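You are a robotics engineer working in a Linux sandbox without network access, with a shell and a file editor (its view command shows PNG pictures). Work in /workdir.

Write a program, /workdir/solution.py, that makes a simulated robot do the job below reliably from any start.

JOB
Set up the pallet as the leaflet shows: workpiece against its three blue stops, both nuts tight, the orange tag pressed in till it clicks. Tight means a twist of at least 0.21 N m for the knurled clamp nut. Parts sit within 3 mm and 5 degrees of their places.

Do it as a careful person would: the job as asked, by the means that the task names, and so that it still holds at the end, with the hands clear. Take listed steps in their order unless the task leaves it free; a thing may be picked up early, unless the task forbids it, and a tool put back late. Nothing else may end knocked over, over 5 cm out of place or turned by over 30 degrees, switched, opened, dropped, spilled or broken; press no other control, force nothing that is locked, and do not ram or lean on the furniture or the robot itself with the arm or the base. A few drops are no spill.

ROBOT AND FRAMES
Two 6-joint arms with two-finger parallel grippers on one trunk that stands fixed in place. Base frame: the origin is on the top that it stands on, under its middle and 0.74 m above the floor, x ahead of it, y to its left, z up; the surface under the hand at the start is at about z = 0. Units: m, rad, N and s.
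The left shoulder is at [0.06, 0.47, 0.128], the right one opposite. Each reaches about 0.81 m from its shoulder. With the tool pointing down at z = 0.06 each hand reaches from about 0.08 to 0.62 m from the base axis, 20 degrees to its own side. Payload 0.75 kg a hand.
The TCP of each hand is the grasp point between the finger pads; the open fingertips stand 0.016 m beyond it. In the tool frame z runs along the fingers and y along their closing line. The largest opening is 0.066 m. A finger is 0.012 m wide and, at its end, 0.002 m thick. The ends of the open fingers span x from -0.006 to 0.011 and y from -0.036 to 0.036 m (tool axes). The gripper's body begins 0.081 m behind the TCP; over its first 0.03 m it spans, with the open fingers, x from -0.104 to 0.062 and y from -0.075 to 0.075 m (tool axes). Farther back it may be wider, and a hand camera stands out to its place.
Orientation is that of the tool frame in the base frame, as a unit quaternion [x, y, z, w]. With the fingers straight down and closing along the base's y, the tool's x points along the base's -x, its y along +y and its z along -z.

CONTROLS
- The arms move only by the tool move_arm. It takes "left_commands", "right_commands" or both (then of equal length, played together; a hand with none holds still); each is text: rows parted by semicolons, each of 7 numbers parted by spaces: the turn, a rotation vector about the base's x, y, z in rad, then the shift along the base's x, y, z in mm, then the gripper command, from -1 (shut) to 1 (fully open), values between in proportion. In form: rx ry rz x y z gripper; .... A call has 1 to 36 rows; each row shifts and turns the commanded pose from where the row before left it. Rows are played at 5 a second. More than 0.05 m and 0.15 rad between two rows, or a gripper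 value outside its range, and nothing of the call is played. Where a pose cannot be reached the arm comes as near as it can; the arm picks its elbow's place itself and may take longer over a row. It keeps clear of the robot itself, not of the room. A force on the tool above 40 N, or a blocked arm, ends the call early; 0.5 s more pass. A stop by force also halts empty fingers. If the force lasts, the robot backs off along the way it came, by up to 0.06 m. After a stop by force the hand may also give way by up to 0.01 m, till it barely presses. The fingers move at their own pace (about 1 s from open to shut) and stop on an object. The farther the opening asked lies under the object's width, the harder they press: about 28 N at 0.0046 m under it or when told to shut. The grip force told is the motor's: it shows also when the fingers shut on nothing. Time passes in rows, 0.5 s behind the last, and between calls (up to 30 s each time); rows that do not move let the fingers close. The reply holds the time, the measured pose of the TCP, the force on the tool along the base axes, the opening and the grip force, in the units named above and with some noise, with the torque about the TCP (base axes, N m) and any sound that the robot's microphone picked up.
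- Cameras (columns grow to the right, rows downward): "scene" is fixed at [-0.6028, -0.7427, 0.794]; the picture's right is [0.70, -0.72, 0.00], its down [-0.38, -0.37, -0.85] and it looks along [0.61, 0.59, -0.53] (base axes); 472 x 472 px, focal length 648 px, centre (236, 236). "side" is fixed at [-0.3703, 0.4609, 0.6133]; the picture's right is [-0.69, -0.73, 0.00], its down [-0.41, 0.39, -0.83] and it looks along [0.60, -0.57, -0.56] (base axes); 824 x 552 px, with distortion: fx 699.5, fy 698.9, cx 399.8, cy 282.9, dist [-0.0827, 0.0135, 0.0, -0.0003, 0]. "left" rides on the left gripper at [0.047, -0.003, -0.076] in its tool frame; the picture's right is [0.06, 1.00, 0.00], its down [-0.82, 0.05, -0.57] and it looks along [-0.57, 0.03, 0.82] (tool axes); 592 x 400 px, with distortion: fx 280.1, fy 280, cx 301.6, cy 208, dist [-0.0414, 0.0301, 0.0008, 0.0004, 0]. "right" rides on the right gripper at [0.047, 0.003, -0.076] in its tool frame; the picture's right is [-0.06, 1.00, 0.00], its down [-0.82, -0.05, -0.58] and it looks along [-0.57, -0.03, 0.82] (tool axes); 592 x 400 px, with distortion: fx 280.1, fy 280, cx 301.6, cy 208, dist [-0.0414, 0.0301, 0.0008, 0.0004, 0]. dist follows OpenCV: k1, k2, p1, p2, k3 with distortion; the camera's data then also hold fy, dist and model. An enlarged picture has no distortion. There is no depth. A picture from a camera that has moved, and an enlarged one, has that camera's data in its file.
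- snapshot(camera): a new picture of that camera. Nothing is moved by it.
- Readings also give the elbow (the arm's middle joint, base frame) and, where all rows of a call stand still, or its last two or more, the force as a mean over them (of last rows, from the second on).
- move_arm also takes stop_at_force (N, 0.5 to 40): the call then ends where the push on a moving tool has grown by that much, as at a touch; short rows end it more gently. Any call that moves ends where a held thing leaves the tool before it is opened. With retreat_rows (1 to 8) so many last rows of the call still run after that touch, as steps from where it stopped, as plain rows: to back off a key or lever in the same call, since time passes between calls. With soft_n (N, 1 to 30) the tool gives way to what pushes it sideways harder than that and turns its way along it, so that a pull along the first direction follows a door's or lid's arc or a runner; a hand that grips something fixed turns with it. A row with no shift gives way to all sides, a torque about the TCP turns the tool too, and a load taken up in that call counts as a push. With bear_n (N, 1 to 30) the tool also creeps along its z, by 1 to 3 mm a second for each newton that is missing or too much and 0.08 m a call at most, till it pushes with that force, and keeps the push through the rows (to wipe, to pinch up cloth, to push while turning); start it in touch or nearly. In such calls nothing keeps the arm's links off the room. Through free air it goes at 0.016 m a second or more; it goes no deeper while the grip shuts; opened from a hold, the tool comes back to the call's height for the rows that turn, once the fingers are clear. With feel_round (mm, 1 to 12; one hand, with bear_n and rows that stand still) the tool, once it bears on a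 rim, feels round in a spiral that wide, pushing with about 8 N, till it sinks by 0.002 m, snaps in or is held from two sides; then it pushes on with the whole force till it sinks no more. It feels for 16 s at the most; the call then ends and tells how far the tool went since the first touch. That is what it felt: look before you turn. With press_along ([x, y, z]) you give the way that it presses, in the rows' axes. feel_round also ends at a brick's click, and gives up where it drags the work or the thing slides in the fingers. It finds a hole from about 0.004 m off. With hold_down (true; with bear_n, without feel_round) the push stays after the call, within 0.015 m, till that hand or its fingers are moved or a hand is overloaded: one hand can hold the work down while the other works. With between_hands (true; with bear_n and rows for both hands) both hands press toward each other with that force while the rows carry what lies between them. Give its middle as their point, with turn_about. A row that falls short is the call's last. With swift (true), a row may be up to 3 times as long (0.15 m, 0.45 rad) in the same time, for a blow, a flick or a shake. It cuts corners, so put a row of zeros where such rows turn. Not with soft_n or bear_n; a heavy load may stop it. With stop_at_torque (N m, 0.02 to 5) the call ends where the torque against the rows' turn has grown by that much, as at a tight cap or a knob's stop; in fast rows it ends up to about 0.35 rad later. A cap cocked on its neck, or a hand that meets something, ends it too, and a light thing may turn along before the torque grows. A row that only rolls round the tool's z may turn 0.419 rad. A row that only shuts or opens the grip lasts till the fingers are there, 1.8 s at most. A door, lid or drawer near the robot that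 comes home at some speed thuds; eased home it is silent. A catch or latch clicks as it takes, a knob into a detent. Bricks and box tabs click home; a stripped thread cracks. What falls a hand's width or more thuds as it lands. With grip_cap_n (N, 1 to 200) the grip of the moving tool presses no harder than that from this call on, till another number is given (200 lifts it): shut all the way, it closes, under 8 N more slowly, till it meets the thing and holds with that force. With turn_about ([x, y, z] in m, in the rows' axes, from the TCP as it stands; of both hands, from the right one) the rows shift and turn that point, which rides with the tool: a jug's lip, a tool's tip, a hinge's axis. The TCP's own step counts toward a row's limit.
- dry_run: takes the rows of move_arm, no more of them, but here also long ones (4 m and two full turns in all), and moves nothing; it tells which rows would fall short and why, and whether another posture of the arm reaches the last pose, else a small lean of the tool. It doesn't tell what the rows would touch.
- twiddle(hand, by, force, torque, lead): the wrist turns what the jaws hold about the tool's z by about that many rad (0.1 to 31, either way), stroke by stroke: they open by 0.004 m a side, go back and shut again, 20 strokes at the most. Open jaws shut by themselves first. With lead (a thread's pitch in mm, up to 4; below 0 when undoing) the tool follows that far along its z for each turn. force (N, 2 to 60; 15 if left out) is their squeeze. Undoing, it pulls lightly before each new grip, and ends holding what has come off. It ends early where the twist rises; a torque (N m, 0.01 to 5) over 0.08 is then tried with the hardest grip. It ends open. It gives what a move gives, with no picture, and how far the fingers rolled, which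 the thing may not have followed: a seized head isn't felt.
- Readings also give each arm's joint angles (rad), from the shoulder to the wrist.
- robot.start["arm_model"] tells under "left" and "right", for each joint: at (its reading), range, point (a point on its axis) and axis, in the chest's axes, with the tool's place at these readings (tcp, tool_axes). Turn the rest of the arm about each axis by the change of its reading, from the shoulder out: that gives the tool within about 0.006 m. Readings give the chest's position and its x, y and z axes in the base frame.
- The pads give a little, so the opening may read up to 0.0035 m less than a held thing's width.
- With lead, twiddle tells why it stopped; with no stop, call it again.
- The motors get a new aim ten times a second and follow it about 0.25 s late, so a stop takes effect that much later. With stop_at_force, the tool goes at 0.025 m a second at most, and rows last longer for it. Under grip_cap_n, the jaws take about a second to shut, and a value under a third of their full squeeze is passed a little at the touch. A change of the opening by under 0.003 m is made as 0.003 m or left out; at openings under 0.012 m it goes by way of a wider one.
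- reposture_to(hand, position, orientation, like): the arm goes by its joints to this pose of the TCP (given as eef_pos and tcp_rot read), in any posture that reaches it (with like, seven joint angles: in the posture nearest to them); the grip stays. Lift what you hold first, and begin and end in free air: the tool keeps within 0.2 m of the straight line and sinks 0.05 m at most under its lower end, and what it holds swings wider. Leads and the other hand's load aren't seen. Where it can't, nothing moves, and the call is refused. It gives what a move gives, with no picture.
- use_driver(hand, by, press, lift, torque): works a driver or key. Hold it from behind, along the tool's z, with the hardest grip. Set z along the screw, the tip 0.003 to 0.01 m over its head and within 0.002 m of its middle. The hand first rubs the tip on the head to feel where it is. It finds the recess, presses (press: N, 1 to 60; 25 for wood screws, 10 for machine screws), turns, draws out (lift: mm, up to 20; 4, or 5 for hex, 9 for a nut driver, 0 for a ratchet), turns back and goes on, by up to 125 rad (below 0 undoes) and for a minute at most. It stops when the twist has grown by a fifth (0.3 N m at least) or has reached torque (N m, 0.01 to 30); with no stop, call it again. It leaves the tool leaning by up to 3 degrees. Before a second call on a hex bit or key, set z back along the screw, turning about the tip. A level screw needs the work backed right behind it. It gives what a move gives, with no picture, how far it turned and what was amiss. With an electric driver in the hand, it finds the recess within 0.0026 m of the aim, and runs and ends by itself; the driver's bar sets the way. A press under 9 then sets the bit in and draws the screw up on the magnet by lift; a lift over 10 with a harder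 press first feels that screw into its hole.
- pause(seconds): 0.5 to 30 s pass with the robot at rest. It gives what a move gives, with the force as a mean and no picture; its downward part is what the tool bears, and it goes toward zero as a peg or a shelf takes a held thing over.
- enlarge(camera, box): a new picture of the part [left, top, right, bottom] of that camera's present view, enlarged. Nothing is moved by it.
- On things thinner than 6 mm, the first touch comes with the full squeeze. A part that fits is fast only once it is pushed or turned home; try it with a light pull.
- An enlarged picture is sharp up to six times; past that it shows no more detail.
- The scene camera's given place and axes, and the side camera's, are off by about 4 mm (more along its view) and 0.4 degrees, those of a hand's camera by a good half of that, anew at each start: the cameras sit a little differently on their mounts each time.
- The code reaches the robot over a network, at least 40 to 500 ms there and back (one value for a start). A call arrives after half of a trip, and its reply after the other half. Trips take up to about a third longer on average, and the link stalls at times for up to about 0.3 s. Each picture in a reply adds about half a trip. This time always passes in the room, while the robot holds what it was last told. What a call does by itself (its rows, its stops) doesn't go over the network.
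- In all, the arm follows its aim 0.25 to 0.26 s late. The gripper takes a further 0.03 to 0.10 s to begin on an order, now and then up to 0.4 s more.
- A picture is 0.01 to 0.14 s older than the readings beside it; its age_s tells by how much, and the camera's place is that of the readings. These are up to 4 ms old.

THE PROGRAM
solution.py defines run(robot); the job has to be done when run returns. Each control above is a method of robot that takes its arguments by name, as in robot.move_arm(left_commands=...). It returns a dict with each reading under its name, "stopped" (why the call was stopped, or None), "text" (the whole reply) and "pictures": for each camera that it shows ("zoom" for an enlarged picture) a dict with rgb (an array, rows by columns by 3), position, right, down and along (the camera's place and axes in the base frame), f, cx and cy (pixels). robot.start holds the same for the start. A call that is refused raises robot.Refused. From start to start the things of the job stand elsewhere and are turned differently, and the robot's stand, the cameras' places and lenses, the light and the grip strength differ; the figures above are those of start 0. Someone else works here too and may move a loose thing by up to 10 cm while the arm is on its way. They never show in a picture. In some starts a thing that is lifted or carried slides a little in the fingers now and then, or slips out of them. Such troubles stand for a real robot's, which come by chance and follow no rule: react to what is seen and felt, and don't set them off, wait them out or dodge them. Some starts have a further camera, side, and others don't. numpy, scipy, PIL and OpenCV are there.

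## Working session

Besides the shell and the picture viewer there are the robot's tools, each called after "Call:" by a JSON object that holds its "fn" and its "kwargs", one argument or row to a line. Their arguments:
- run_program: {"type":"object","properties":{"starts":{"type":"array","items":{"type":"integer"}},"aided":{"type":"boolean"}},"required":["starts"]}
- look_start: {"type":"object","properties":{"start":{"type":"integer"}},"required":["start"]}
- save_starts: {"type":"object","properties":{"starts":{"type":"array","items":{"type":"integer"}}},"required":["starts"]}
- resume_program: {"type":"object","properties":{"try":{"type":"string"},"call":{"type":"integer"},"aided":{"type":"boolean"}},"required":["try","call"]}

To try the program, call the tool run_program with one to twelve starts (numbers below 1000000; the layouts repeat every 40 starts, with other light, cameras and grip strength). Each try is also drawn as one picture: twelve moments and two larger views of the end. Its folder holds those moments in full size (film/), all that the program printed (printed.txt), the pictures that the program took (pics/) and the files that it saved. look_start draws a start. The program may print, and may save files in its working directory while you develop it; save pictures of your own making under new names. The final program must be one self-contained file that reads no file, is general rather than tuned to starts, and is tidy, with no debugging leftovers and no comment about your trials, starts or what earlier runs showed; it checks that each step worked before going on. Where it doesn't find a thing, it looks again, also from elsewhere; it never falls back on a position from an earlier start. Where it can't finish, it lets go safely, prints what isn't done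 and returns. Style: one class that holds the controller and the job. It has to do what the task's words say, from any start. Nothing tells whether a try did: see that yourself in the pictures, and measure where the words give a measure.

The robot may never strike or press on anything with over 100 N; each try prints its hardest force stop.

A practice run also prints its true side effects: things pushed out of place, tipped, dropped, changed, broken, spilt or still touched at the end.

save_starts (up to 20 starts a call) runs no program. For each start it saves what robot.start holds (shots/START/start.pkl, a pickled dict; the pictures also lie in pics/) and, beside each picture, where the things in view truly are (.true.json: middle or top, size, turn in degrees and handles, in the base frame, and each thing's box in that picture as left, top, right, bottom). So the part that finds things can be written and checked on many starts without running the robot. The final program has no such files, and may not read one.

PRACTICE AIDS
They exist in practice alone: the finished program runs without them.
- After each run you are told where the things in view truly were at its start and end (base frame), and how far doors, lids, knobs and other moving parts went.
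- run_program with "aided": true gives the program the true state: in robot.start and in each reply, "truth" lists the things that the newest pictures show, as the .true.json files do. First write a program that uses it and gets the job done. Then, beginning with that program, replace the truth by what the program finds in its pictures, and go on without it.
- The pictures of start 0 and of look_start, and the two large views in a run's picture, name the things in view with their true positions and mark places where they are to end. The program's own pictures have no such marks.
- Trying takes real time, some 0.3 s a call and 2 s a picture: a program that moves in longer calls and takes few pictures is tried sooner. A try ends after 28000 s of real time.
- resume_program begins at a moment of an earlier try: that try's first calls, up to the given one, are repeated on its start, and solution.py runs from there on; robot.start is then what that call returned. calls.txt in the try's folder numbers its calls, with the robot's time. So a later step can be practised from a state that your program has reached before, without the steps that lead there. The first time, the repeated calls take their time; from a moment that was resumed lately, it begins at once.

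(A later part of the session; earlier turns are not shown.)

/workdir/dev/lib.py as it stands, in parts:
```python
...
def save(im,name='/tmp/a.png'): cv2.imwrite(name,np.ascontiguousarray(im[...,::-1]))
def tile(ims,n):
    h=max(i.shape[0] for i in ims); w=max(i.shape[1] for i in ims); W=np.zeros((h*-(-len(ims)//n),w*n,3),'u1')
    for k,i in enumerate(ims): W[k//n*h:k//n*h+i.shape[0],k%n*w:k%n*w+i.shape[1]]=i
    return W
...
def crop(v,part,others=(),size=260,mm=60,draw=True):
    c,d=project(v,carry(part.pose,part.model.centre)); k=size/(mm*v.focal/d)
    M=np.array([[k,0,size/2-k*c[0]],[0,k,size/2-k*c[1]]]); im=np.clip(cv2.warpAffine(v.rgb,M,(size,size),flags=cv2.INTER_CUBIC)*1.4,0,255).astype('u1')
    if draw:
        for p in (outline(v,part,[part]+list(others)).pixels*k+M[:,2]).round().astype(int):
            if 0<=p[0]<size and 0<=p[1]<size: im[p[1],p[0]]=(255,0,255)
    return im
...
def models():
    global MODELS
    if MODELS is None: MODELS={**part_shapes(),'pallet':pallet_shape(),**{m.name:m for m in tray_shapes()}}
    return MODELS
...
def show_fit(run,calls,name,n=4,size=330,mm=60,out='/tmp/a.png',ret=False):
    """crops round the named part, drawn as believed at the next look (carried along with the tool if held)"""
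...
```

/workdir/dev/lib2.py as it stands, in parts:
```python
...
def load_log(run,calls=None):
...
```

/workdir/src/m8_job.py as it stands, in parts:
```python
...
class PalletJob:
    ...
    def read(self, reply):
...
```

Call:
{"fn": "run_program", "kwargs": {
  "starts": [1,2,4,5,7,8,10,11,17,18,23,32]
}}

```text
start 1: the program ran to its end; ended at 1187 s after 665 calls; force stops 4, the hardest at 46 N; side effects: none; picture: runs/033_start1/film.png
truly, at the start (base frame, m): grid pallet middle [0.145, -0.04, 0.047], turned -90.0 degrees; rest pad middle [0.14, 0.254, 0.013], turned 175.0 degrees; rest pad middle [0.106, 0.175, 0.022], turned -90.0 degrees; rest pad middle [0.106, 0.129, 0.022], turned -90.0 degrees; stop pin middle [0.278, 0.215, 0.022], turned 4.0 degrees; stop pin middle [0.203, 0.097, 0.022], turned 154.0 degrees; stop pin middle [0.198, 0.129, 0.031], turned -90.0 degrees; heel post middle [0.237, 0.287, 0.009], turned -179.0 degrees; heel post middle [0.244, 0.175, 0.038], turned -90.0 degrees; datum ball middle [0.152, 0.221, 0.031], turned -90.0 degrees; datum ball middle [0.152, 0.175, 0.031], turned -90.0 degrees; aluminium workpiece middle [0.246, -0.303, 0.025], turned -104.0 degrees; strap clamp middle [0.155, -0.26, 0.019], turned -104.0 degrees; thick washer middle [0.096, -0.212, 0.023], turned -104.0 degrees; strap clamp middle [0.146, -0.298, 0.019], turned -104.0 degrees; thick washer middle [0.071, -0.313, 0.023], turned -104.0 degrees
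truly, at the end (base frame, m): grid pallet middle [0.145, -0.04, 0.047], turned -90.0 degrees; rest pad middle [0.336, 0.192, 0.013], turned 10.0 degrees; rest pad middle [0.145, -0.01, 0.026], turned -1.0 degrees; rest pad middle [0.175, -0.04, 0.026], turned 131.0 degrees; stop pin middle [0.278, 0.215, 0.022], turned 4.0 degrees; stop pin middle [0.203, 0.097, 0.022], turned 154.0 degrees; stop pin middle [0.198, 0.129, 0.031], turned -90.0 degrees; heel post middle [0.237, 0.287, 0.009], turned -179.0 degrees; heel post middle [0.244, 0.175, 0.038], turned -90.0 degrees; datum ball middle [0.152, 0.221, 0.031], turned -90.0 degrees; datum ball middle [0.152, 0.175, 0.031], turned -90.0 degrees; aluminium workpiece middle [0.246, -0.303, 0.025], turned -104.0 degrees; strap clamp middle [0.155, -0.26, 0.019], turned -104.0 degrees; thick washer middle [0.096, -0.212, 0.023], turned -104.0 degrees; strap clamp middle [0.146, -0.298, 0.019], turned -104.0 degrees; thick washer middle [0.071, -0.313, 0.023], turned -104.0 degrees
rest pad: the left arm stopped: stopped in row 10 (left hand): the held thing left the tool; the commanded pose is now the measured one
rest pad: the rest pad has slipped out
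rest pad: the rest pad won't go in
rest pad: the rest pad has shifted in the fingers
rest pad: the left arm stopped: stopped in row 10 (left hand): the force on the tool passed its limit at 46 N (the readings are from after the stop); the commanded pose is now the measured one
rest pad: the rest pad has shifted in the fingers
rest pad: the left arm stopped: stopped in row 10 (left hand): the force on the tool passed its limit at 43 N (the readings are from after the stop); the commanded pose is now the measured one
rest pad: the rest pad has shifted in the fingers
rest pad: the right arm stopped: stopped in row 3 (right hand): the force on the tool passed its limit at 40 N (the readings are from after the stop); the commanded pose is now the measured one
rest pad: the rest pad has shifted in the fingers
rest pad: the left arm stopped: stopped in row 6 (left hand): the held thing left the tool; the commanded pose is now the measured one
rest pad: the rest pad has slipped out
rest pad: the right arm stopped: stopped in row 9 (right hand): the force on the tool passed its limit at 42 N (the readings are from after the stop); the commanded pose is now the measured one
rest pad: the rest pad has shifted in the fingers
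rest pad: no clear way for the right arm
rest pad: the rest pad has shifted in the fingers
Not done: rest pad, rest pad, stop pin, stop pin, stop pin, datum ball, datum ball, heel post, heel post, workpiece, strap, strap, washer, washer, nut, nut, tag

start 2: the program ran to its end; ended at 1499 s after 974 calls; force stops 0; side effects: none; picture: runs/033_start2/film.png
truly, at the start (base frame, m): grid pallet middle [0.145, -0.04, 0.047], turned -90.0 degrees; rest pad middle [0.122, 0.253, 0.013], turned -2.0 degrees; rest pad middle [0.106, 0.175, 0.022], turned -90.0 degrees; rest pad middle [0.106, 0.129, 0.022], turned -90.0 degrees; stop pin middle [0.198, 0.221, 0.031], turned -90.0 degrees; stop pin middle [0.245, 0.072, 0.008], turned -180.0 degrees; stop pin middle [0.198, 0.129, 0.031], turned -90.0 degrees; heel post middle [0.31, 0.226, 0.009], turned -91.0 degrees; heel post middle [0.244, 0.175, 0.038], turned -90.0 degrees; datum ball middle [0.152, 0.221, 0.031], turned -90.0 degrees; datum ball middle [0.152, 0.175, 0.031], turned -90.0 degrees; aluminium workpiece middle [0.266, -0.267, 0.025], turned -97.0 degrees; strap clamp middle [0.17, -0.235, 0.019], turned -97.0 degrees; thick washer middle [0.106, -0.195, 0.023], turned -97.0 degrees; strap clamp middle [0.196, -0.323, 0.019], turned -1.0 degrees; thick washer middle [0.093, -0.299, 0.023], turned -97.0 degrees
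truly, at the end (base frame, m): grid pallet middle [0.145, -0.04, 0.047], turned -90.0 degrees; rest pad middle [0.145, -0.07, 0.025], turned -56.0 degrees; rest pad middle [0.145, -0.01, 0.025], turned 177.0 degrees; rest pad middle [0.175, -0.04, 0.026], turned 13.0 degrees; stop pin middle [0.205, -0.07, 0.035], turned 43.0 degrees; stop pin middle [0.175, 0.02, 0.035], turned 170.0 degrees; stop pin middle [0.205, -0.01, 0.035], turned -32.0 degrees; heel post middle [0.085, -0.01, 0.042], turned -2.0 degrees; heel post middle [0.085, -0.07, 0.042], turned -179.0 degrees; datum ball middle [0.085, 0.05, 0.035], turned 0.0 degrees; datum ball middle [0.205, -0.13, 0.035], turned 58.0 degrees; aluminium workpiece middle [0.168, -0.037, 0.05], turned -91.0 degrees; strap clamp middle [0.114, -0.009, 0.068], turned -90.0 degrees; thick washer middle [0.115, -0.07, 0.077], turned -18.0 degrees; strap clamp middle [0.114, -0.07, 0.068], turned -90.0 degrees; thick washer middle [0.115, -0.01, 0.077], turned 153.0 degrees
rest pad: the rest pad has shifted in the fingers
rest pad: the rest pad has shifted in the fingers
The pallet is set up.

start 4: the program ran to its end; ended at 1648 s after 968 calls; force stops 0; side effects: none; picture: runs/033_start4/film.png
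truly, at the start (base frame, m): grid pallet middle [0.145, -0.04, 0.047], turned -90.0 degrees; rest pad middle [0.106, 0.221, 0.022], turned -90.0 degrees; rest pad middle [0.106, 0.175, 0.022], turned -90.0 degrees; rest pad middle [0.026, 0.123, 0.013], turned 51.0 degrees; stop pin middle [0.198, 0.221, 0.031], turned -90.0 degrees; stop pin middle [0.198, 0.175, 0.031], turned -90.0 degrees; stop pin middle [0.238, 0.081, 0.008], turned -159.0 degrees; heel post middle [0.177, 0.255, 0.03], turned 144.0 degrees; heel post middle [0.244, 0.175, 0.038], turned -90.0 degrees; datum ball middle [0.152, 0.221, 0.031], turned -90.0 degrees; datum ball middle [0.152, 0.175, 0.031], turned -90.0 degrees; aluminium workpiece middle [0.243, -0.265, 0.025], turned -113.0 degrees; strap clamp middle [0.139, -0.249, 0.019], turned -99.0 degrees; thick washer middle [0.076, -0.206, 0.023], turned -99.0 degrees; strap clamp middle [0.133, -0.288, 0.019], turned -99.0 degrees; thick washer middle [0.06, -0.309, 0.023], turned -99.0 degrees
truly, at the end (base frame, m): grid pallet middle [0.145, -0.04, 0.047], turned -90.0 degrees; rest pad middle [0.145, -0.01, 0.025], turned 18.0 degrees; rest pad middle [0.175, -0.04, 0.026], turned 46.0 degrees; rest pad middle [0.145, -0.07, 0.025], turned 122.0 degrees; stop pin middle [0.205, -0.07, 0.035], turned 44.0 degrees; stop pin middle [0.205, -0.01, 0.035], turned 47.0 degrees; stop pin middle [0.175, 0.02, 0.035], turned -12.0 degrees; heel post middle [0.085, -0.01, 0.042], turned -114.0 degrees; heel post middle [0.085, -0.07, 0.042], turned 179.0 degrees; datum ball middle [0.085, 0.05, 0.035], turned 1.0 degrees; datum ball middle [0.205, -0.13, 0.035], turned 57.0 degrees; aluminium workpiece middle [0.168, -0.037, 0.05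], turned -91.0 degrees; strap clamp middle [0.114, -0.07, 0.068], turned -91.0 degrees; thick washer middle [0.115, -0.069, 0.077], turned 138.0 degrees; strap clamp middle [0.114, -0.01, 0.068], turned -91.0 degrees; thick washer middle [0.114, -0.01, 0.077], turned 140.0 degrees
rest pad: the left arm stopped: stopped in row 6 (left hand): the held thing left the tool; the commanded pose is now the measured one
rest pad: the rest pad has slipped out
stop pin: the left arm stopped: stopped in row 7 (left hand): the held thing left the tool; the commanded pose is now the measured one
stop pin: the stop pin has slipped out
stop pin: the left arm stopped: stopped in row 6 (left hand): the held thing left the tool; the commanded pose is now the measured one
stop pin: the stop pin has slipped out
stop pin: no clear way for the left arm
stop pin: no clear way for the left arm
stop pin: no clear way for the left arm
stop pin: no clear way for the left arm
stop pin: no clear way for the left arm
stop pin: no clear way for the left arm
The pallet is set up.

start 5: the program ran to its end; ended at 1687 s after 1075 calls; force stops 0; side effects: none; picture: runs/033_start5/film.png
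truly, at the start (base frame, m): grid pallet middle [0.145, -0.04, 0.047], turned -90.0 degrees; rest pad middle [0.089, 0.255, 0.013], turned 17.0 degrees; rest pad middle [0.052, 0.145, 0.01], turned 86.0 degrees; rest pad middle [0.106, 0.129, 0.022], turned -90.0 degrees; stop pin middle [0.278, 0.185, 0.022], turned 138.0 degrees; stop pin middle [0.198, 0.175, 0.031], turned -90.0 degrees; stop pin middle [0.072, 0.106, 0.022], turned -99.0 degrees; heel post middle [0.308, 0.227, 0.009], turned 84.0 degrees; heel post middle [0.244, 0.175, 0.038], turned -90.0 degrees; datum ball middle [0.113, 0.097, 0.022], turned -2.0 degrees; datum ball middle [0.211, 0.091, 0.008], turned -121.0 degrees; aluminium workpiece middle [0.19, -0.265, 0.025], turned -92.0 degrees; strap clamp middle [0.091, -0.242, 0.019], turned -92.0 degrees; thick washer middle [0.023, -0.208, 0.023], turned -92.0 degrees; strap clamp middle [0.09, -0.282, 0.019], turned -92.0 degrees; thick washer middle [0.02, -0.312, 0.023], turned -92.0 degrees
truly, at the end (base frame, m): grid pallet middle [0.145, -0.04, 0.047], turned -90.0 degrees; rest pad middle [0.145, -0.01, 0.025], turned 151.0 degrees; rest pad middle [0.145, -0.07, 0.025], turned -90.0 degrees; rest pad middle [0.175, -0.04, 0.026], turned 91.0 degrees; stop pin middle [0.175, 0.021, 0.035], turned -124.0 degrees; stop pin middle [0.205, -0.07, 0.035], turned 51.0 degrees; stop pin middle [0.205, -0.01, 0.035], turned 36.0 degrees; heel post middle [0.085, -0.01, 0.042], turned 70.0 degrees; heel post middle [0.085, -0.07, 0.042], turned -175.0 degrees; datum ball middle [0.205, -0.13, 0.035], turned -133.0 degrees; datum ball middle [0.085, 0.05, 0.035], turned 96.0 degrees; aluminium workpiece middle [0.168, -0.037, 0.05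], turned -90.0 degrees; strap clamp middle [0.114, -0.07, 0.068], turned -90.0 degrees; thick washer middle [0.115, -0.07, 0.077], turned 17.0 degrees; strap clamp middle [0.114, -0.009, 0.068], turned -90.0 degrees; thick washer middle [0.115, -0.009, 0.077], turned -30.0 degrees
datum ball: the datum ball won't go in
datum ball: the datum ball won't go in
tag: the tag won't click home
tag: the tag won't click home
tag: the tag won't click home
tag: the tag won't click home
tag: the tag won't click home
tag: the tag won't click home
tag: the tag won't click home
tag: the tag won't click home
tag: the tag won't click home
tag: the tag won't click home
Not done: tag

start 7: the program ran to its end; ended at 1624 s after 1066 calls; force stops 0; side effects: none; picture: runs/033_start7/film.png
truly, at the start (base frame, m): grid pallet middle [0.145, -0.04, 0.047], turned -90.0 degrees; rest pad middle [0.03, 0.224, 0.013], turned -10.0 degrees; rest pad middle [0.027, 0.118, 0.013], turned 84.0 degrees; rest pad middle [0.106, 0.129, 0.022], turned -90.0 degrees; stop pin middle [0.146, 0.271, 0.008], turned -3.0 degrees; stop pin middle [0.198, 0.175, 0.031], turned -90.0 degrees; stop pin middle [0.198, 0.129, 0.031], turned -90.0 degrees; heel post middle [0.244, 0.221, 0.038], turned -90.0 degrees; heel post middle [0.244, 0.175, 0.038], turned -90.0 degrees; datum ball middle [0.277, 0.101, 0.022], turned -102.0 degrees; datum ball middle [0.152, 0.175, 0.031], turned -90.0 degrees; aluminium workpiece middle [0.263, -0.282, 0.025], turned -102.0 degrees; strap clamp middle [0.171, -0.241, 0.019], turned -102.0 degrees; thick washer middle [0.11, -0.195, 0.023], turned -102.0 degrees; strap clamp middle [0.162, -0.28, 0.019], turned -102.0 degrees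; thick washer middle [0.088, -0.297, 0.023], turned -102.0 degrees
truly, at the end (base frame, m): grid pallet middle [0.145, -0.04, 0.047], turned -90.0 degrees; rest pad middle [0.145, -0.01, 0.025], turned -117.0 degrees; rest pad middle [0.145, -0.07, 0.025], turned -169.0 degrees; rest pad middle [0.175, -0.04, 0.026], turned 65.0 degrees; stop pin middle [0.175, 0.02, 0.035], turned -148.0 degrees; stop pin middle [0.205, -0.07, 0.035], turned -170.0 degrees; stop pin middle [0.205, -0.01, 0.035], turned 147.0 degrees; heel post middle [0.085, -0.01, 0.042], turned -177.0 degrees; heel post middle [0.085, -0.07, 0.042], turned -175.0 degrees; datum ball middle [0.205, -0.13, 0.035], turned 23.0 degrees; datum ball middle [0.085, 0.05, 0.035], turned 11.0 degrees; aluminium workpiece middle [0.168, -0.038, 0.05], turned -90.0 degrees; strap clamp middle [0.114, -0.07, 0.068], turned -89.0 degrees; thick washer middle [0.115, -0.07, 0.077], turned -176.0 degrees; strap clamp middle [0.114, -0.01, 0.068], turned -90.0 degrees; thick washer middle [0.115, -0.01, 0.077], turned 135.0 degrees
rest pad: the left arm stopped: stopped in row 8 (left hand): the held thing left the tool; the commanded pose is now the measured one
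rest pad: the rest pad has slipped out
rest pad: the rest pad does not sit right
stop pin: the stop pin won't go in
heel post: the left arm stopped: stopped in row 9 (left hand): the held thing left the tool; the commanded pose is now the measured one
heel post: the heel post has slipped out
The pallet is set up.

start 8: the program ran to its end; ended at 293 s after 138 calls; force stops 0; side effects: none; picture: runs/033_start8/film.png
truly, at the start (base frame, m): grid pallet middle [0.145, -0.04, 0.047], turned -90.0 degrees; rest pad middle [0.077, 0.293, 0.013], turned 105.0 degrees; rest pad middle [0.106, 0.175, 0.022], turned -90.0 degrees; rest pad middle [0.108, 0.084, 0.01], turned -4.0 degrees; stop pin middle [0.28, 0.221, 0.022], turned -112.0 degrees; stop pin middle [0.198, 0.175, 0.031], turned -90.0 degrees; stop pin middle [0.072, 0.14, 0.022], turned -24.0 degrees; heel post middle [0.244, 0.221, 0.038], turned -90.0 degrees; heel post middle [0.244, 0.175, 0.038], turned -90.0 degrees; datum ball middle [0.152, 0.221, 0.031], turned -90.0 degrees; datum ball middle [0.152, 0.175, 0.031], turned -90.0 degrees; aluminium workpiece middle [0.271, -0.27, 0.025], turned -96.0 degrees; strap clamp middle [0.175, -0.239, 0.019], turned -96.0 degrees; thick washer middle [0.109, -0.2, 0.023], turned -96.0 degrees; strap clamp middle [0.17, -0.279, 0.019], turned -96.0 degrees; thick washer middle [0.098, -0.303, 0.023], turned -96.0 degrees
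truly, at the end (base frame, m): grid pallet middle [0.145, -0.04, 0.047], turned -90.0 degrees; rest pad middle [0.075, 0.316, 0.013], turned 82.0 degrees; rest pad middle [0.175, -0.04, 0.026], turned 64.0 degrees; rest pad middle [0.108, 0.084, 0.01], turned -4.0 degrees; stop pin middle [0.28, 0.221, 0.022], turned -112.0 degrees; stop pin middle [0.198, 0.175, 0.031], turned -90.0 degrees; stop pin middle [0.072, 0.14, 0.022], turned -24.0 degrees; heel post middle [0.244, 0.221, 0.038], turned -90.0 degrees; heel post middle [0.244, 0.175, 0.038], turned -90.0 degrees; datum ball middle [0.152, 0.221, 0.031], turned -90.0 degrees; datum ball middle [0.152, 0.175, 0.031], turned -90.0 degrees; aluminium workpiece middle [0.271, -0.27, 0.025], turned -96.0 degrees; strap clamp middle [0.175, -0.239, 0.019], turned -96.0 degrees; thick washer middle [0.109, -0.2, 0.023], turned -96.0 degrees; strap clamp middle [0.17, -0.279, 0.019], turned -96.0 degrees; thick washer middle [0.098, -0.303, 0.023], turned -96.0 degrees
rest pad: the rest pad is not in the grip
rest pad: the rest pad is not in the grip
)):
                ~~~~~~~~~~^^^^^^^^^^^^^^^^^^^^^^^^^^^^^^^^^^^^^^^^^^^^^^^^^^^^^^^^^^^^^
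  File "solution.py", line 995, in find_parts
    points = colour_cloud(colour, views, labels, (2, 50), known) if missing else []
             ~~~~~~~~~~~~^^^^^^^^^^^^^^^^^^^^^^^^^^^^^^^^^^^^^^^
  File "solution.py", line 909, in colour_cloud
    points = np.vstack(points)
    return _nx.concatenate(arrs, 0, dtype=dtype, casting=casting)
           ~~~~~~~~~~~~~~~^^^^^^^^^^^^^^^^^^^^^^^^^^^^^^^^^^^^^^^
ValueError: need at least one array to concatenate

start 10: the program ran to its end; ended at 1123 s after 771 calls; force stops 0; side effects: none; picture: runs/033_start10/film.png
truly, at the start (base frame, m): grid pallet middle [0.145, -0.04, 0.047], turned -90.0 degrees; rest pad middle [0.071, 0.241, 0.013], turned -107.0 degrees; rest pad middle [0.106, 0.175, 0.022], turned -90.0 degrees; rest pad middle [0.106, 0.129, 0.022], turned -90.0 degrees; stop pin middle [0.277, 0.244, 0.022], turned 45.0 degrees; stop pin middle [0.198, 0.175, 0.031], turned -90.0 degrees; stop pin middle [0.198, 0.129, 0.031], turned -90.0 degrees; heel post middle [0.244, 0.221, 0.038], turned -90.0 degrees; heel post middle [0.244, 0.175, 0.038], turned -90.0 degrees; datum ball middle [0.177, 0.253, 0.022], turned 138.0 degrees; datum ball middle [0.152, 0.175, 0.031], turned -90.0 degrees; aluminium workpiece middle [0.211, -0.298, 0.025], turned 101.0 degrees; strap clamp middle [0.108, -0.255, 0.019], turned -87.0 degrees; thick washer middle [0.038, -0.227, 0.023], turned -87.0 degrees; strap clamp middle [0.11, -0.295, 0.019], turned -87.0 degrees; thick washer middle [0.043, -0.331, 0.023], turned -87.0 degrees
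truly, at the end (base frame, m): grid pallet middle [0.145, -0.04, 0.047], turned -90.0 degrees; rest pad middle [0.145, -0.07, 0.025], turned -13.0 degrees; rest pad middle [0.145, -0.01, 0.025], turned 8.0 degrees; rest pad middle [0.175, -0.04, 0.026], turned 101.0 degrees; stop pin middle [0.175, 0.02, 0.035], turned 179.0 degrees; stop pin middle [0.205, -0.07, 0.035], turned 122.0 degrees; stop pin middle [0.205, -0.01, 0.035], turned 136.0 degrees; heel post middle [0.085, -0.01, 0.042], turned -47.0 degrees; heel post middle [0.085, -0.07, 0.042], turned -170.0 degrees; datum ball middle [0.085, 0.05, 0.035], turned -116.0 degrees; datum ball middle [0.205, -0.13, 0.035], turned 54.0 degrees; aluminium workpiece middle [0.168, -0.038, 0.05], turned -90.0 degrees; strap clamp middle [0.115, -0.07, 0.068], turned -91.0 degrees; thick washer middle [0.115, -0.07, 0.077], turned 172.0 degrees; strap clamp middle [0.114, -0.01, 0.068], turned -91.0 degrees; thick washer middle [0.115, -0.01, 0.077], turned -167.0 degrees
washer: the washer is not in the grip
tag: the tag won't click home
The pallet is set up.

start 11: the program ran to its end; ended at 1559 s after 759 calls; force stops 0; side effects: rest pad is still touched; picture: runs/033_start11/film.png
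truly, at the start (base frame, m): grid pallet middle [0.145, -0.04, 0.047], turned -90.0 degrees; rest pad middle [0.106, 0.221, 0.022], turned -90.0 degrees; rest pad middle [0.106, 0.175, 0.022], turned -90.0 degrees; rest pad middle [0.248, 0.05, 0.013], turned -121.0 degrees; stop pin middle [0.278, 0.164, 0.022], turned -158.0 degrees; stop pin middle [0.198, 0.175, 0.031], turned -90.0 degrees; stop pin middle [0.198, 0.129, 0.031], turned -90.0 degrees; heel post middle [0.171, 0.255, 0.03], turned -56.0 degrees; heel post middle [0.244, 0.175, 0.038], turned -90.0 degrees; datum ball middle [0.152, 0.221, 0.031], turned -90.0 degrees; datum ball middle [0.152, 0.175, 0.031], turned -90.0 degrees; aluminium workpiece middle [0.249, -0.257, 0.025], turned -90.0 degrees; strap clamp middle [0.15, -0.237, 0.019], turned -90.0 degrees; thick washer middle [0.081, -0.206, 0.023], turned -90.0 degrees; strap clamp middle [0.192, -0.321, 0.019], turned -179.0 degrees; thick washer middle [0.082, -0.31, 0.023], turned -90.0 degrees
truly, at the end (base frame, m): grid pallet middle [0.145, -0.04, 0.047], turned -90.0 degrees; rest pad middle [0.145, -0.01, 0.026], turned 166.0 degrees; rest pad middle [0.175, -0.04, 0.026], turned 56.0 degrees; rest pad middle [0.059, -0.015, 0.025], turned -1.0 degrees; stop pin middle [0.278, 0.164, 0.022], turned -158.0 degrees; stop pin middle [0.198, 0.175, 0.031], turned -90.0 degrees; stop pin middle [0.198, 0.129, 0.031], turned -90.0 degrees; heel post middle [0.171, 0.255, 0.03], turned -56.0 degrees; heel post middle [0.244, 0.175, 0.038], turned -90.0 degrees; datum ball middle [0.152, 0.221, 0.031], turned -90.0 degrees; datum ball middle [0.152, 0.175, 0.031], turned -90.0 degrees; aluminium workpiece middle [0.249, -0.257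, 0.025], turned -90.0 degrees; strap clamp middle [0.15, -0.237, 0.019], turned -90.0 degrees; thick washer middle [0.081, -0.206, 0.023], turned -90.0 degrees; strap clamp middle [0.192, -0.321, 0.019], turned -179.0 degrees; thick washer middle [0.082, -0.31, 0.023], turned -90.0 degrees
rest pad: the left arm stopped: stopped in row 12 (left hand): the held thing left the tool; the commanded pose is now the measured one
rest pad: the rest pad has slipped out
rest pad: no way to take what looks like a rest pad
rest pad: no rest pad is to be seen
rest pad: no clear way for the right arm
rest pad: no clear way for the right arm
rest pad: no way to take what looks like a rest pad
rest pad: no rest pad is to be seen
rest pad: no way to take what looks like a rest pad
rest pad: no rest pad is to be seen
rest pad: no way to take what looks like a rest pad
rest pad: no rest pad is to be seen
Not done: rest pad, stop pin, stop pin, stop pin, datum ball, datum ball, heel post, heel post, workpiece, strap, strap, washer, washer, nut, nut, tag

start 17: the program ran to its end; ended at 1395 s after 957 calls; force stops 0; side effects: none; picture: runs/033_start17/film.png
truly, at the start (base frame, m): grid pallet middle [0.145, -0.04, 0.047], turned -90.0 degrees; rest pad middle [0.106, 0.221, 0.022], turned -90.0 degrees; rest pad middle [0.106, 0.175, 0.022], turned -90.0 degrees; rest pad middle [0.099, 0.086, 0.01], turned -135.0 degrees; stop pin middle [0.139, 0.253, 0.022], turned 29.0 degrees; stop pin middle [0.247, 0.075, 0.008], turned 22.0 degrees; stop pin middle [0.198, 0.129, 0.031], turned -90.0 degrees; heel post middle [0.072, 0.254, 0.03], turned -168.0 degrees; heel post middle [0.244, 0.175, 0.038], turned -90.0 degrees; datum ball middle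 [0.24, 0.253, 0.022], turned -136.0 degrees; datum ball middle [0.152, 0.175, 0.031], turned -90.0 degrees; aluminium workpiece middle [0.267, -0.25, 0.025], turned -89.0 degrees; strap clamp middle [0.168, -0.231, 0.019], turned -89.0 degrees; thick washer middle [0.098, -0.2, 0.023], turned -89.0 degrees; strap clamp middle [0.168, -0.271, 0.019], turned -89.0 degrees; thick washer middle [0.099, -0.304, 0.023], turned -89.0 degrees
truly, at the end (base frame, m): grid pallet middle [0.145, -0.04, 0.047], turned -90.0 degrees; rest pad middle [0.145, -0.01, 0.025], turned 12.0 degrees; rest pad middle [0.175, -0.04, 0.026], turned 134.0 degrees; rest pad middle [0.145, -0.07, 0.025], turned -28.0 degrees; stop pin middle [0.205, -0.07, 0.035], turned -122.0 degrees; stop pin middle [0.175, 0.02, 0.035], turned 112.0 degrees; stop pin middle [0.205, -0.01, 0.035], turned 11.0 degrees; heel post middle [0.085, -0.01, 0.042], turned -101.0 degrees; heel post middle [0.085, -0.07, 0.042], turned -172.0 degrees; datum ball middle [0.085, 0.05, 0.035], turned -19.0 degrees; datum ball middle [0.205, -0.13, 0.035], turned 88.0 degrees; aluminium workpiece middle [0.168, -0.038, 0.05], turned -91.0 degrees; strap clamp middle [0.114, -0.07, 0.068], turned -91.0 degrees; thick washer middle [0.115, -0.07, 0.077], turned -17.0 degrees; strap clamp middle [0.114, -0.01, 0.068], turned -91.0 degrees; thick washer middle [0.115, -0.009, 0.077], turned -137.0 degrees
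rest pad: the rest pad has shifted in the fingers
rest pad: the rest pad is not where it was
rest pad: the right arm stopped: stopped in row 8 (right hand): the held thing left the tool; the commanded pose is now the measured one
rest pad: the rest pad has slipped out
The pallet is set up.

start 18: the program ran to its end; ended at 1591 s after 893 calls; force stops 0; side effects: none; picture: runs/033_start18/film.png
truly, at the start (base frame, m): grid pallet middle [0.145, -0.04, 0.047], turned -90.0 degrees; rest pad middle [0.106, 0.221, 0.022], turned -90.0 degrees; rest pad middle [0.106, 0.175, 0.022], turned -90.0 degrees; rest pad middle [0.01, 0.118, 0.009], turned 128.0 degrees; stop pin middle [0.235, 0.275, 0.008], turned 179.0 degrees; stop pin middle [0.249, 0.083, 0.008], turned 33.0 degrees; stop pin middle [0.198, 0.129, 0.031], turned -90.0 degrees; heel post middle [0.244, 0.221, 0.038], turned -90.0 degrees; heel post middle [0.244, 0.175, 0.038], turned -90.0 degrees; datum ball middle [0.28, 0.146, 0.022], turned -74.0 degrees; datum ball middle [0.152, 0.175, 0.031], turned -90.0 degrees; aluminium workpiece middle [0.266, -0.286, 0.025], turned 88.0 degrees; strap clamp middle [0.177, -0.238, 0.019], turned -94.0 degrees; thick washer middle [0.11, -0.202, 0.023], turned -94.0 degrees; strap clamp middle [0.174, -0.278, 0.019], turned -94.0 degrees; thick washer middle [0.103, -0.306, 0.023], turned -94.0 degrees
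truly, at the end (base frame, m): grid pallet middle [0.145, -0.04, 0.047], turned -90.0 degrees; rest pad middle [0.145, -0.01, 0.025], turned 152.0 degrees; rest pad middle [0.175, -0.04, 0.026], turned 77.0 degrees; rest pad middle [0.145, -0.07, 0.025], turned -34.0 degrees; stop pin middle [0.205, -0.07, 0.035], turned -169.0 degrees; stop pin middle [0.175, 0.02, 0.035], turned 169.0 degrees; stop pin middle [0.205, -0.01, 0.035], turned -169.0 degrees; heel post middle [0.085, -0.01, 0.042], turned 174.0 degrees; heel post middle [0.085, -0.07, 0.042], turned -170.0 degrees; datum ball middle [0.205, -0.13, 0.035], turned -13.0 degrees; datum ball middle [0.085, 0.05, 0.035], turned 5.0 degrees; aluminium workpiece middle [0.168, -0.038, 0.05], turned -90.0 degrees; strap clamp middle [0.113, -0.07, 0.068], turned -90.0 degrees; thick washer middle [0.114, -0.07, 0.077], turned 134.0 degrees; strap clamp middle [0.114, -0.01, 0.068], turned -90.0 degrees; thick washer middle [0.114, -0.01, 0.077], turned 47.0 degrees
tag: the tag won't click home
tag: the tag won't click home
tag: the tag won't click home
tag: the tag won't click home
tag: the tag won't click home
tag: the tag won't click home
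tag: the tag won't click home
tag: the tag won't click home
tag: the tag won't click home
tag: the tag won't click home
Not done: tag

start 23: the program ran to its end; ended at 650 s after 289 calls; force stops 0; side effects: rest pad is still touched; picture: runs/033_start23/film.png
truly, at the start (base frame, m): grid pallet middle [0.19, -0.025, 0.047], turned 2.0 degrees; rest pad middle [0.192, 0.255, 0.013], turned 134.0 degrees; rest pad middle [0.106, 0.175, 0.022], turned -90.0 degrees; rest pad middle [0.253, 0.068, 0.013], turned -111.0 degrees; stop pin middle [0.071, 0.216, 0.022], turned 160.0 degrees; stop pin middle [0.198, 0.175, 0.031], turned -90.0 degrees; stop pin middle [0.198, 0.129, 0.031], turned -90.0 degrees; heel post middle [0.244, 0.221, 0.038], turned -90.0 degrees; heel post middle [0.212, 0.097, 0.03], turned 93.0 degrees; datum ball middle [0.136, 0.275, 0.008], turned -179.0 degrees; datum ball middle [0.152, 0.175, 0.031], turned -90.0 degrees; aluminium workpiece middle [0.216, -0.277, 0.025], turned -97.0 degrees; strap clamp middle [0.166, -0.207, 0.019], turned -4.0 degrees; thick washer middle [0.056, -0.205, 0.023], turned -97.0 degrees; strap clamp middle [0.115, -0.285, 0.019], turned -97.0 degrees; thick washer middle [0.043, -0.308, 0.023], turned -97.0 degrees
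truly, at the end (base frame, m): grid pallet middle [0.19, -0.025, 0.047], turned 2.0 degrees; rest pad middle [0.189, 0.005, 0.026], turned -78.0 degrees; rest pad middle [0.16, -0.026, 0.026], turned 129.0 degrees; rest pad middle [0.338, 0.012, 0.166], turned 102.0 degrees; stop pin middle [0.071, 0.216, 0.022], turned 160.0 degrees; stop pin middle [0.198, 0.175, 0.031], turned -90.0 degrees; stop pin middle [0.198, 0.129, 0.031], turned -90.0 degrees; heel post middle [0.244, 0.221, 0.038], turned -90.0 degrees; heel post middle [0.212, 0.097, 0.03], turned 93.0 degrees; datum ball middle [0.136, 0.275, 0.008], turned -179.0 degrees; datum ball middle [0.152, 0.175, 0.031], turned -90.0 degrees; aluminium workpiece middle [0.216, -0.277, 0.025], turned -97.0 degrees; strap clamp middle [0.166, -0.207, 0.019], turned -4.0 degrees; thick washer middle [0.056, -0.205, 0.023], turned -97.0 degrees; strap clamp middle [0.115, -0.285, 0.019], turned -97.0 degrees; thick washer middle [0.043, -0.308, 0.023], turned -97.0 degrees
rest pad: the rest pad has shifted in the fingers
rest pad: the rest pad has shifted in the fingers
rest pad: the rest pad is not where it was
rest pad: the right arm fell short
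rest pad: the right arm fell short
rest pad: the right arm fell short
rest pad: the right arm fell short
rest pad: the right arm fell short
rest pad: the right arm fell short
rest pad: the right arm fell short
rest pad: the right arm fell short
rest pad: the right arm fell short
rest pad: the right arm fell short
rest pad: the right arm fell short
rest pad: the right arm fell short
rest pad: the right arm fell short
rest pad: the right arm fell short
rest pad: the right arm fell short
rest pad: the right arm fell short
rest pad: the right arm fell short
rest pad: the right arm fell short
Not done: rest pad, stop pin, stop pin, stop pin, datum ball, datum ball, heel post, heel post, workpiece, strap, strap, washer, washer, nut, nut, tag

start 32: the program ran to its end; ended at 1822 s after 1205 calls; force stops 0; side effects: none; picture: runs/033_start32/film.png
truly, at the start (base frame, m): grid pallet middle [0.145, -0.04, 0.047], turned -90.0 degrees; rest pad middle [0.106, 0.221, 0.022], turned -90.0 degrees; rest pad middle [0.106, 0.175, 0.022], turned -90.0 degrees; rest pad middle [0.106, 0.129, 0.022], turned -90.0 degrees; stop pin middle [0.198, 0.251, 0.022], turned -90.0 degrees; stop pin middle [0.198, 0.175, 0.031], turned -90.0 degrees; stop pin middle [0.192, 0.089, 0.018], turned -46.0 degrees; heel post middle [0.28, 0.193, 0.03], turned 120.0 degrees; heel post middle [0.242, 0.066, 0.009], turned 176.0 degrees; datum ball middle [0.152, 0.221, 0.031], turned -90.0 degrees; datum ball middle [0.152, 0.175, 0.031], turned -90.0 degrees; aluminium workpiece middle [0.235, -0.288, 0.025], turned -97.0 degrees; strap clamp middle [0.139, -0.256, 0.019], turned -97.0 degrees; thick washer middle [0.074, -0.216, 0.023], turned -97.0 degrees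; strap clamp middle [0.134, -0.296, 0.019], turned -97.0 degrees; thick washer middle [0.062, -0.32, 0.023], turned -97.0 degrees
truly, at the end (base frame, m): grid pallet middle [0.145, -0.04, 0.047], turned -90.0 degrees; rest pad middle [0.145, -0.07, 0.025], turned 2.0 degrees; rest pad middle [0.145, -0.01, 0.025], turned 152.0 degrees; rest pad middle [0.175, -0.04, 0.026], turned 35.0 degrees; stop pin middle [0.205, -0.07, 0.035], turned 38.0 degrees; stop pin middle [0.205, -0.01, 0.035], turned 109.0 degrees; stop pin middle [0.175, 0.02, 0.035], turned -95.0 degrees; heel post middle [0.085, -0.07, 0.042], turned -38.0 degrees; heel post middle [0.085, -0.01, 0.042], turned -171.0 degrees; datum ball middle [0.085, 0.05, 0.035], turned -82.0 degrees; datum ball middle [0.205, -0.13, 0.035], turned 69.0 degrees; aluminium workpiece middle [0.168, -0.038, 0.05], turned -90.0 degrees; strap clamp middle [0.114, -0.07, 0.068], turned -89.0 degrees; thick washer middle [0.115, -0.07, 0.077], turned -179.0 degrees; strap clamp middle [0.114, -0.009, 0.068], turned -90.0 degrees; thick washer middle [0.115, -0.01, 0.077], turned -5.0 degrees
stop pin: the stop pin won't go in
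tag: the tag won't go in
tag: the tag won't go in
tag: the tag won't go in
tag: the tag won't go in
tag: the tag won't go in
The pallet is set up.
```

```bash
cd /workdir; for s in 5 18; do echo == $s; grep -n "tag\|press" runs/033_start$s/trace.txt | grep -v "found\|refit" | cut -d: -f2- | cut -c1-130 | head -17; done
```

```text
== 5
906 t1364 grip left tag 20 18.5 27.815302327521316
918 t1380 peck tag [ 0.17 -0.34] [-1.1   2.37 -3.18] [0.7, -1.8, 10.1]
926 t1389 peck tag [ 0.02 -0.28] [-0.09  0.69 -9.83] [0.6, -2.4, 3.4]
932 t1394 misfit tag [-0.38 -0.36  0.   -0.22 -0.46  2.22]
936 t1406 misfit tag [-0.06 -0.11  0.   -0.16  0.15  2.89]
940 t1413 press 10 [ 0.67 -1.77 -3.53] [1.0, -0.3, 8.0] 
941 t1416 press 16 [-0.2  -1.42 -3.12] [0.5, 2.4, 13.7] heard: snap
945 t1419 misfit tag [-0.06 -0.15  0.   -0.3  -0.14  2.76]
945 t1419 CP mishap the tag won't click home
951 t1437 misfit tag [-0.12 -0.04  0.   -0.35 -0.08  2.9 ]
955 t1444 press 10 [-0.28 -2.43 -3.19] [-0.8, 0.3, 9.9] 
959 t1447 misfit tag [-0.03 -0.09  0.   -0.27 -0.    2.68]
959 t1447 CP mishap the tag won't click home
965 t1465 misfit tag [-0.04 -0.17  0.   -0.33  0.01  2.76]
969 t1472 press 10 [-0.15 -2.69 -3.03] [-0.7, 0.0, 12.2] 
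973 t1476 misfit tag [-0.15 -0.21  0.   -0.16 -0.02  2.57]
973 t1476 CP mishap the tag won't click home
== 18
727 t1245 grip left tag 20 18.599999999999998 28.89207348806
743 t1270 peck tag [ 1.08 -0.65] [-0.48  0.98 -6.32] [-0.2, -5.4, 2.3]
749 t1276 misfit tag [-0.09  0.04  0.01  0.37  0.09  1.69]
753 t1289 misfit tag [0.03 0.15 0.   0.26 0.16 2.09]
757 t1297 press 10 [-1.07 -0.42 -0.67] [-0.9, 0.7, 12.9] 
761 t1301 misfit tag [-0.08 -0.07  0.    0.14  0.19  2.32]
761 t1301 CP mishap the tag won't click home
767 t1320 misfit tag [0.17 0.06 0.   0.08 0.25 2.23]
771 t1328 press 10 [-1.37  0.36 -0.98] [0.4, -0.5, 12.4] 
775 t1331 misfit tag [-0.05  0.05  0.   -0.03  0.2   2.46]
775 t1331 CP mishap the tag won't click home
781 t1350 misfit tag [0.17 0.06 0.   0.06 0.24 2.15]
785 t1358 press 10 [ 0.21 -0.22 -0.62] [-0.1, 1.9, 13.6] 
789 t1362 misfit tag [-0.13  0.08  0.    0.16  0.34  2.28]
789 t1362 CP mishap the tag won't click home
795 t1381 misfit tag [-0.02  0.21  0.    0.06  0.26  2.21]
799 t1389 press 10 [-0.35 -1.21 -0.95] [-1.2, 0.2, 14.1] 
```

```bash
cd /workdir; for s in 2 4 5 7 10 17 18 32; do echo == $s; grep "snap\|click\|misfit tag\|press" runs/033_start$s/trace.txt | grep -v "CP\|press.*snap" | cut -c1-100 | head -7; done; python3 - <<'EOF'
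exec(open('/workdir/dev/lib2.py').read())
ims=[]
for r,c in (('033_start5',945),('033_start18',761)):
    ims+=show_fit(r,[c],'tag',size=380,mm=45,ret=True)
    L=load_log(r,[c])['looks']; l=[l for l in L if l[0]==c][0]; t=min([p for n,p in l[2] if n=='tag'],key=lambda p:0); ims.append(crop(l[1],Record(model=models()['tag'],pose=t),size=380,mm=45,draw=False))
save(tile(ims,4))
EOF
```

```text
== 2
962 t1473 misfit tag [-0.41 -0.01  0.    0.22 -1.55  2.75]
965 t1481 misfit tag [-0.07 -0.05  0.   -0.75  0.26  2.84]
969 t1488 !! heard: snap
973 t1491 misfit tag [-0.41 -0.07  0.    0.22  0.35  1.31]
== 4
955 t1621 misfit tag [ 0.24 -0.31  0.01  0.03 -0.22  1.6 ]
959 t1630 misfit tag [-0.03 -0.17  0.   -0.4  -0.03  2.52]
963 t1638 !! heard: snap
967 t1641 misfit tag [-0.06 -0.22  0.   -0.11  0.05  1.18]
== 5
932 t1394 misfit tag [-0.38 -0.36  0.   -0.22 -0.46  2.22]
936 t1406 misfit tag [-0.06 -0.11  0.   -0.16  0.15  2.89]
940 t1413 press 10 [ 0.67 -1.77 -3.53] [1.0, -0.3, 8.0] 
941 t1416 !! heard: snap
945 t1419 misfit tag [-0.06 -0.15  0.   -0.3  -0.14  2.76]
951 t1437 misfit tag [-0.12 -0.04  0.   -0.35 -0.08  2.9 ]
955 t1444 press 10 [-0.28 -2.43 -3.19] [-0.8, 0.3, 9.9] 
== 7
1052 t1594 misfit tag [ 0.18  0.34 -0.   -0.26 -0.13  1.21]
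1056 t1607 misfit tag [-0.18  0.12  0.   -0.54 -0.11  2.37]
1061 t1614 !! heard: snap
1065 t1617 misfit tag [-0.08 -0.07 -0.   -0.08  0.1   1.13]
== 10
742 t1061 misfit tag [ 0.12  0.1  -0.    0.41 -0.46  1.55]
746 t1074 misfit tag [-0.35 -0.19 -0.   -0.2  -0.    3.02]
750 t1081 press 10 [ 0.31 -1.55 -2.33] [-0.3, 0.2, 8.7] 
751 t1083 !! heard: snap
755 t1086 misfit tag [-0.14 -0.26 -0.   -0.27  0.23  2.12]
761 t1104 misfit tag [ 0.15 -0.52 -0.   -0.2  -0.06  1.88]
766 t1113 press 10 [-0.36 -0.74 -2.12] [-1.3, 0.2, 12.6] 
== 17
944 t1368 misfit tag [-0.3  -0.28 -0.    0.61 -1.42  2.71]
947 t1376 misfit tag [-0.24  0.3  -0.   -0.39 -0.09  2.56]
951 t1382 press 10 [-0.3  -2.79 -3.41] [1.1, -0.6, 8.5] 
952 t1385 !! heard: snap
956 t1388 misfit tag [-0.14  0.01 -0.   -0.23  0.1   1.24]
== 18
746 t1274 !! heard: snap
749 t1276 misfit tag [-0.09  0.04  0.01  0.37  0.09  1.69]
753 t1289 misfit tag [0.03 0.15 0.   0.26 0.16 2.09]
757 t1297 press 10 [-1.07 -0.42 -0.67] [-0.9, 0.7, 12.9] 
761 t1301 misfit tag [-0.08 -0.07  0.    0.14  0.19  2.32]
767 t1320 misfit tag [0.17 0.06 0.   0.08 0.25 2.23]
771 t1328 press 10 [-1.37  0.36 -0.98] [0.4, -0.5, 12.4] 
== 32
1193 t1800 misfit tag [-0.4  -0.36  0.   -0.03 -0.25  2.21]
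1196 t1803 misfit tag [-0.07 -0.13  0.   -0.52 -0.07  2.78]
1200 t1811 !! heard: snap
1204 t1814 misfit tag [ 0.07 -0.21  0.   -0.4   0.06  1.64]
```

View /tmp/a.png

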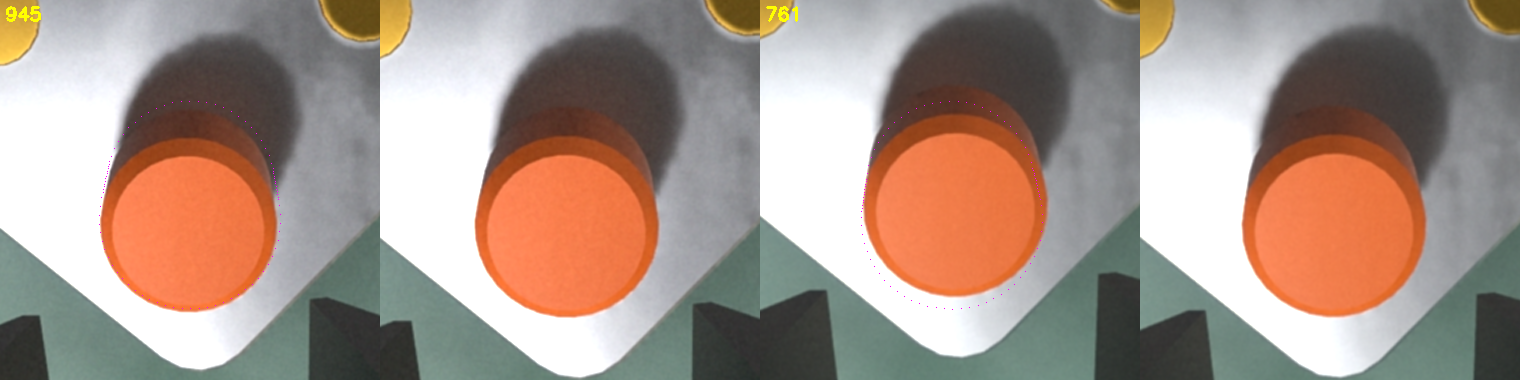

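```bash
cd /workdir; grep -h "refit tag" runs/033_start32/trace.txt | cut -c1-80 | head -12;  python3 - <<'EOF'
exec(open('/workdir/dev/lib2.py').read())
ims=show_fit('031_start9',[723,725,729,744],'tag',size=380,mm=45,ret=True)
save(tile(ims,4))
EOF
```

```text
873 t1389 refit tag 0.93 0.89 66 [-0.01  0.01 -0.01 -0.93  1.33 -0.11]
875 t1392 refit tag 0.91 0.89 67 [-0.01 -0.01 -0.    0.25 -0.35 -0.14]
880 t1399 refit tag 1.0 0.86 40 [ 0.13  0.18 -0.   -0.2   0.1  -0.16]
883 t1410 refit tag 1.0 0.85 41 [-0.1  -0.02 -0.   -0.06 -0.06 -0.12]
896 t1426 refit tag 1.0 0.82 38 [-0.05 -0.08 -0.   -0.02  0.06  0.03]
903 t1435 refit tag 1.0 0.85 38 [-0.03 -0.   -0.    0.07 -0.04  0.09]
910 t1443 refit tag 1.0 0.84 41 [ 0.06 -0.08 -0.   -0.   -0.   -0.05]
918 t1453 refit tag 1.0 0.83 41 [ 0.   -0.11 -0.    0.02  0.01  0.04]
926 t1462 refit tag 1.0 0.82 41 [ 0.04 -0.08 -0.    0.   -0.   -0.04]
937 t1476 refit tag 1.0 0.81 38 [ 0.04 -0.03 -0.    0.    0.01 -0.01]
940 t1480 refit tag 0.95 0.85 37 [ 0.01  0.03 -0.   -0.04 -0.03 -0.13]
943 t1490 refit tag 1.0 0.86 38 [-0.06  0.11 -0.   -0.02  0.01  0.09]
```

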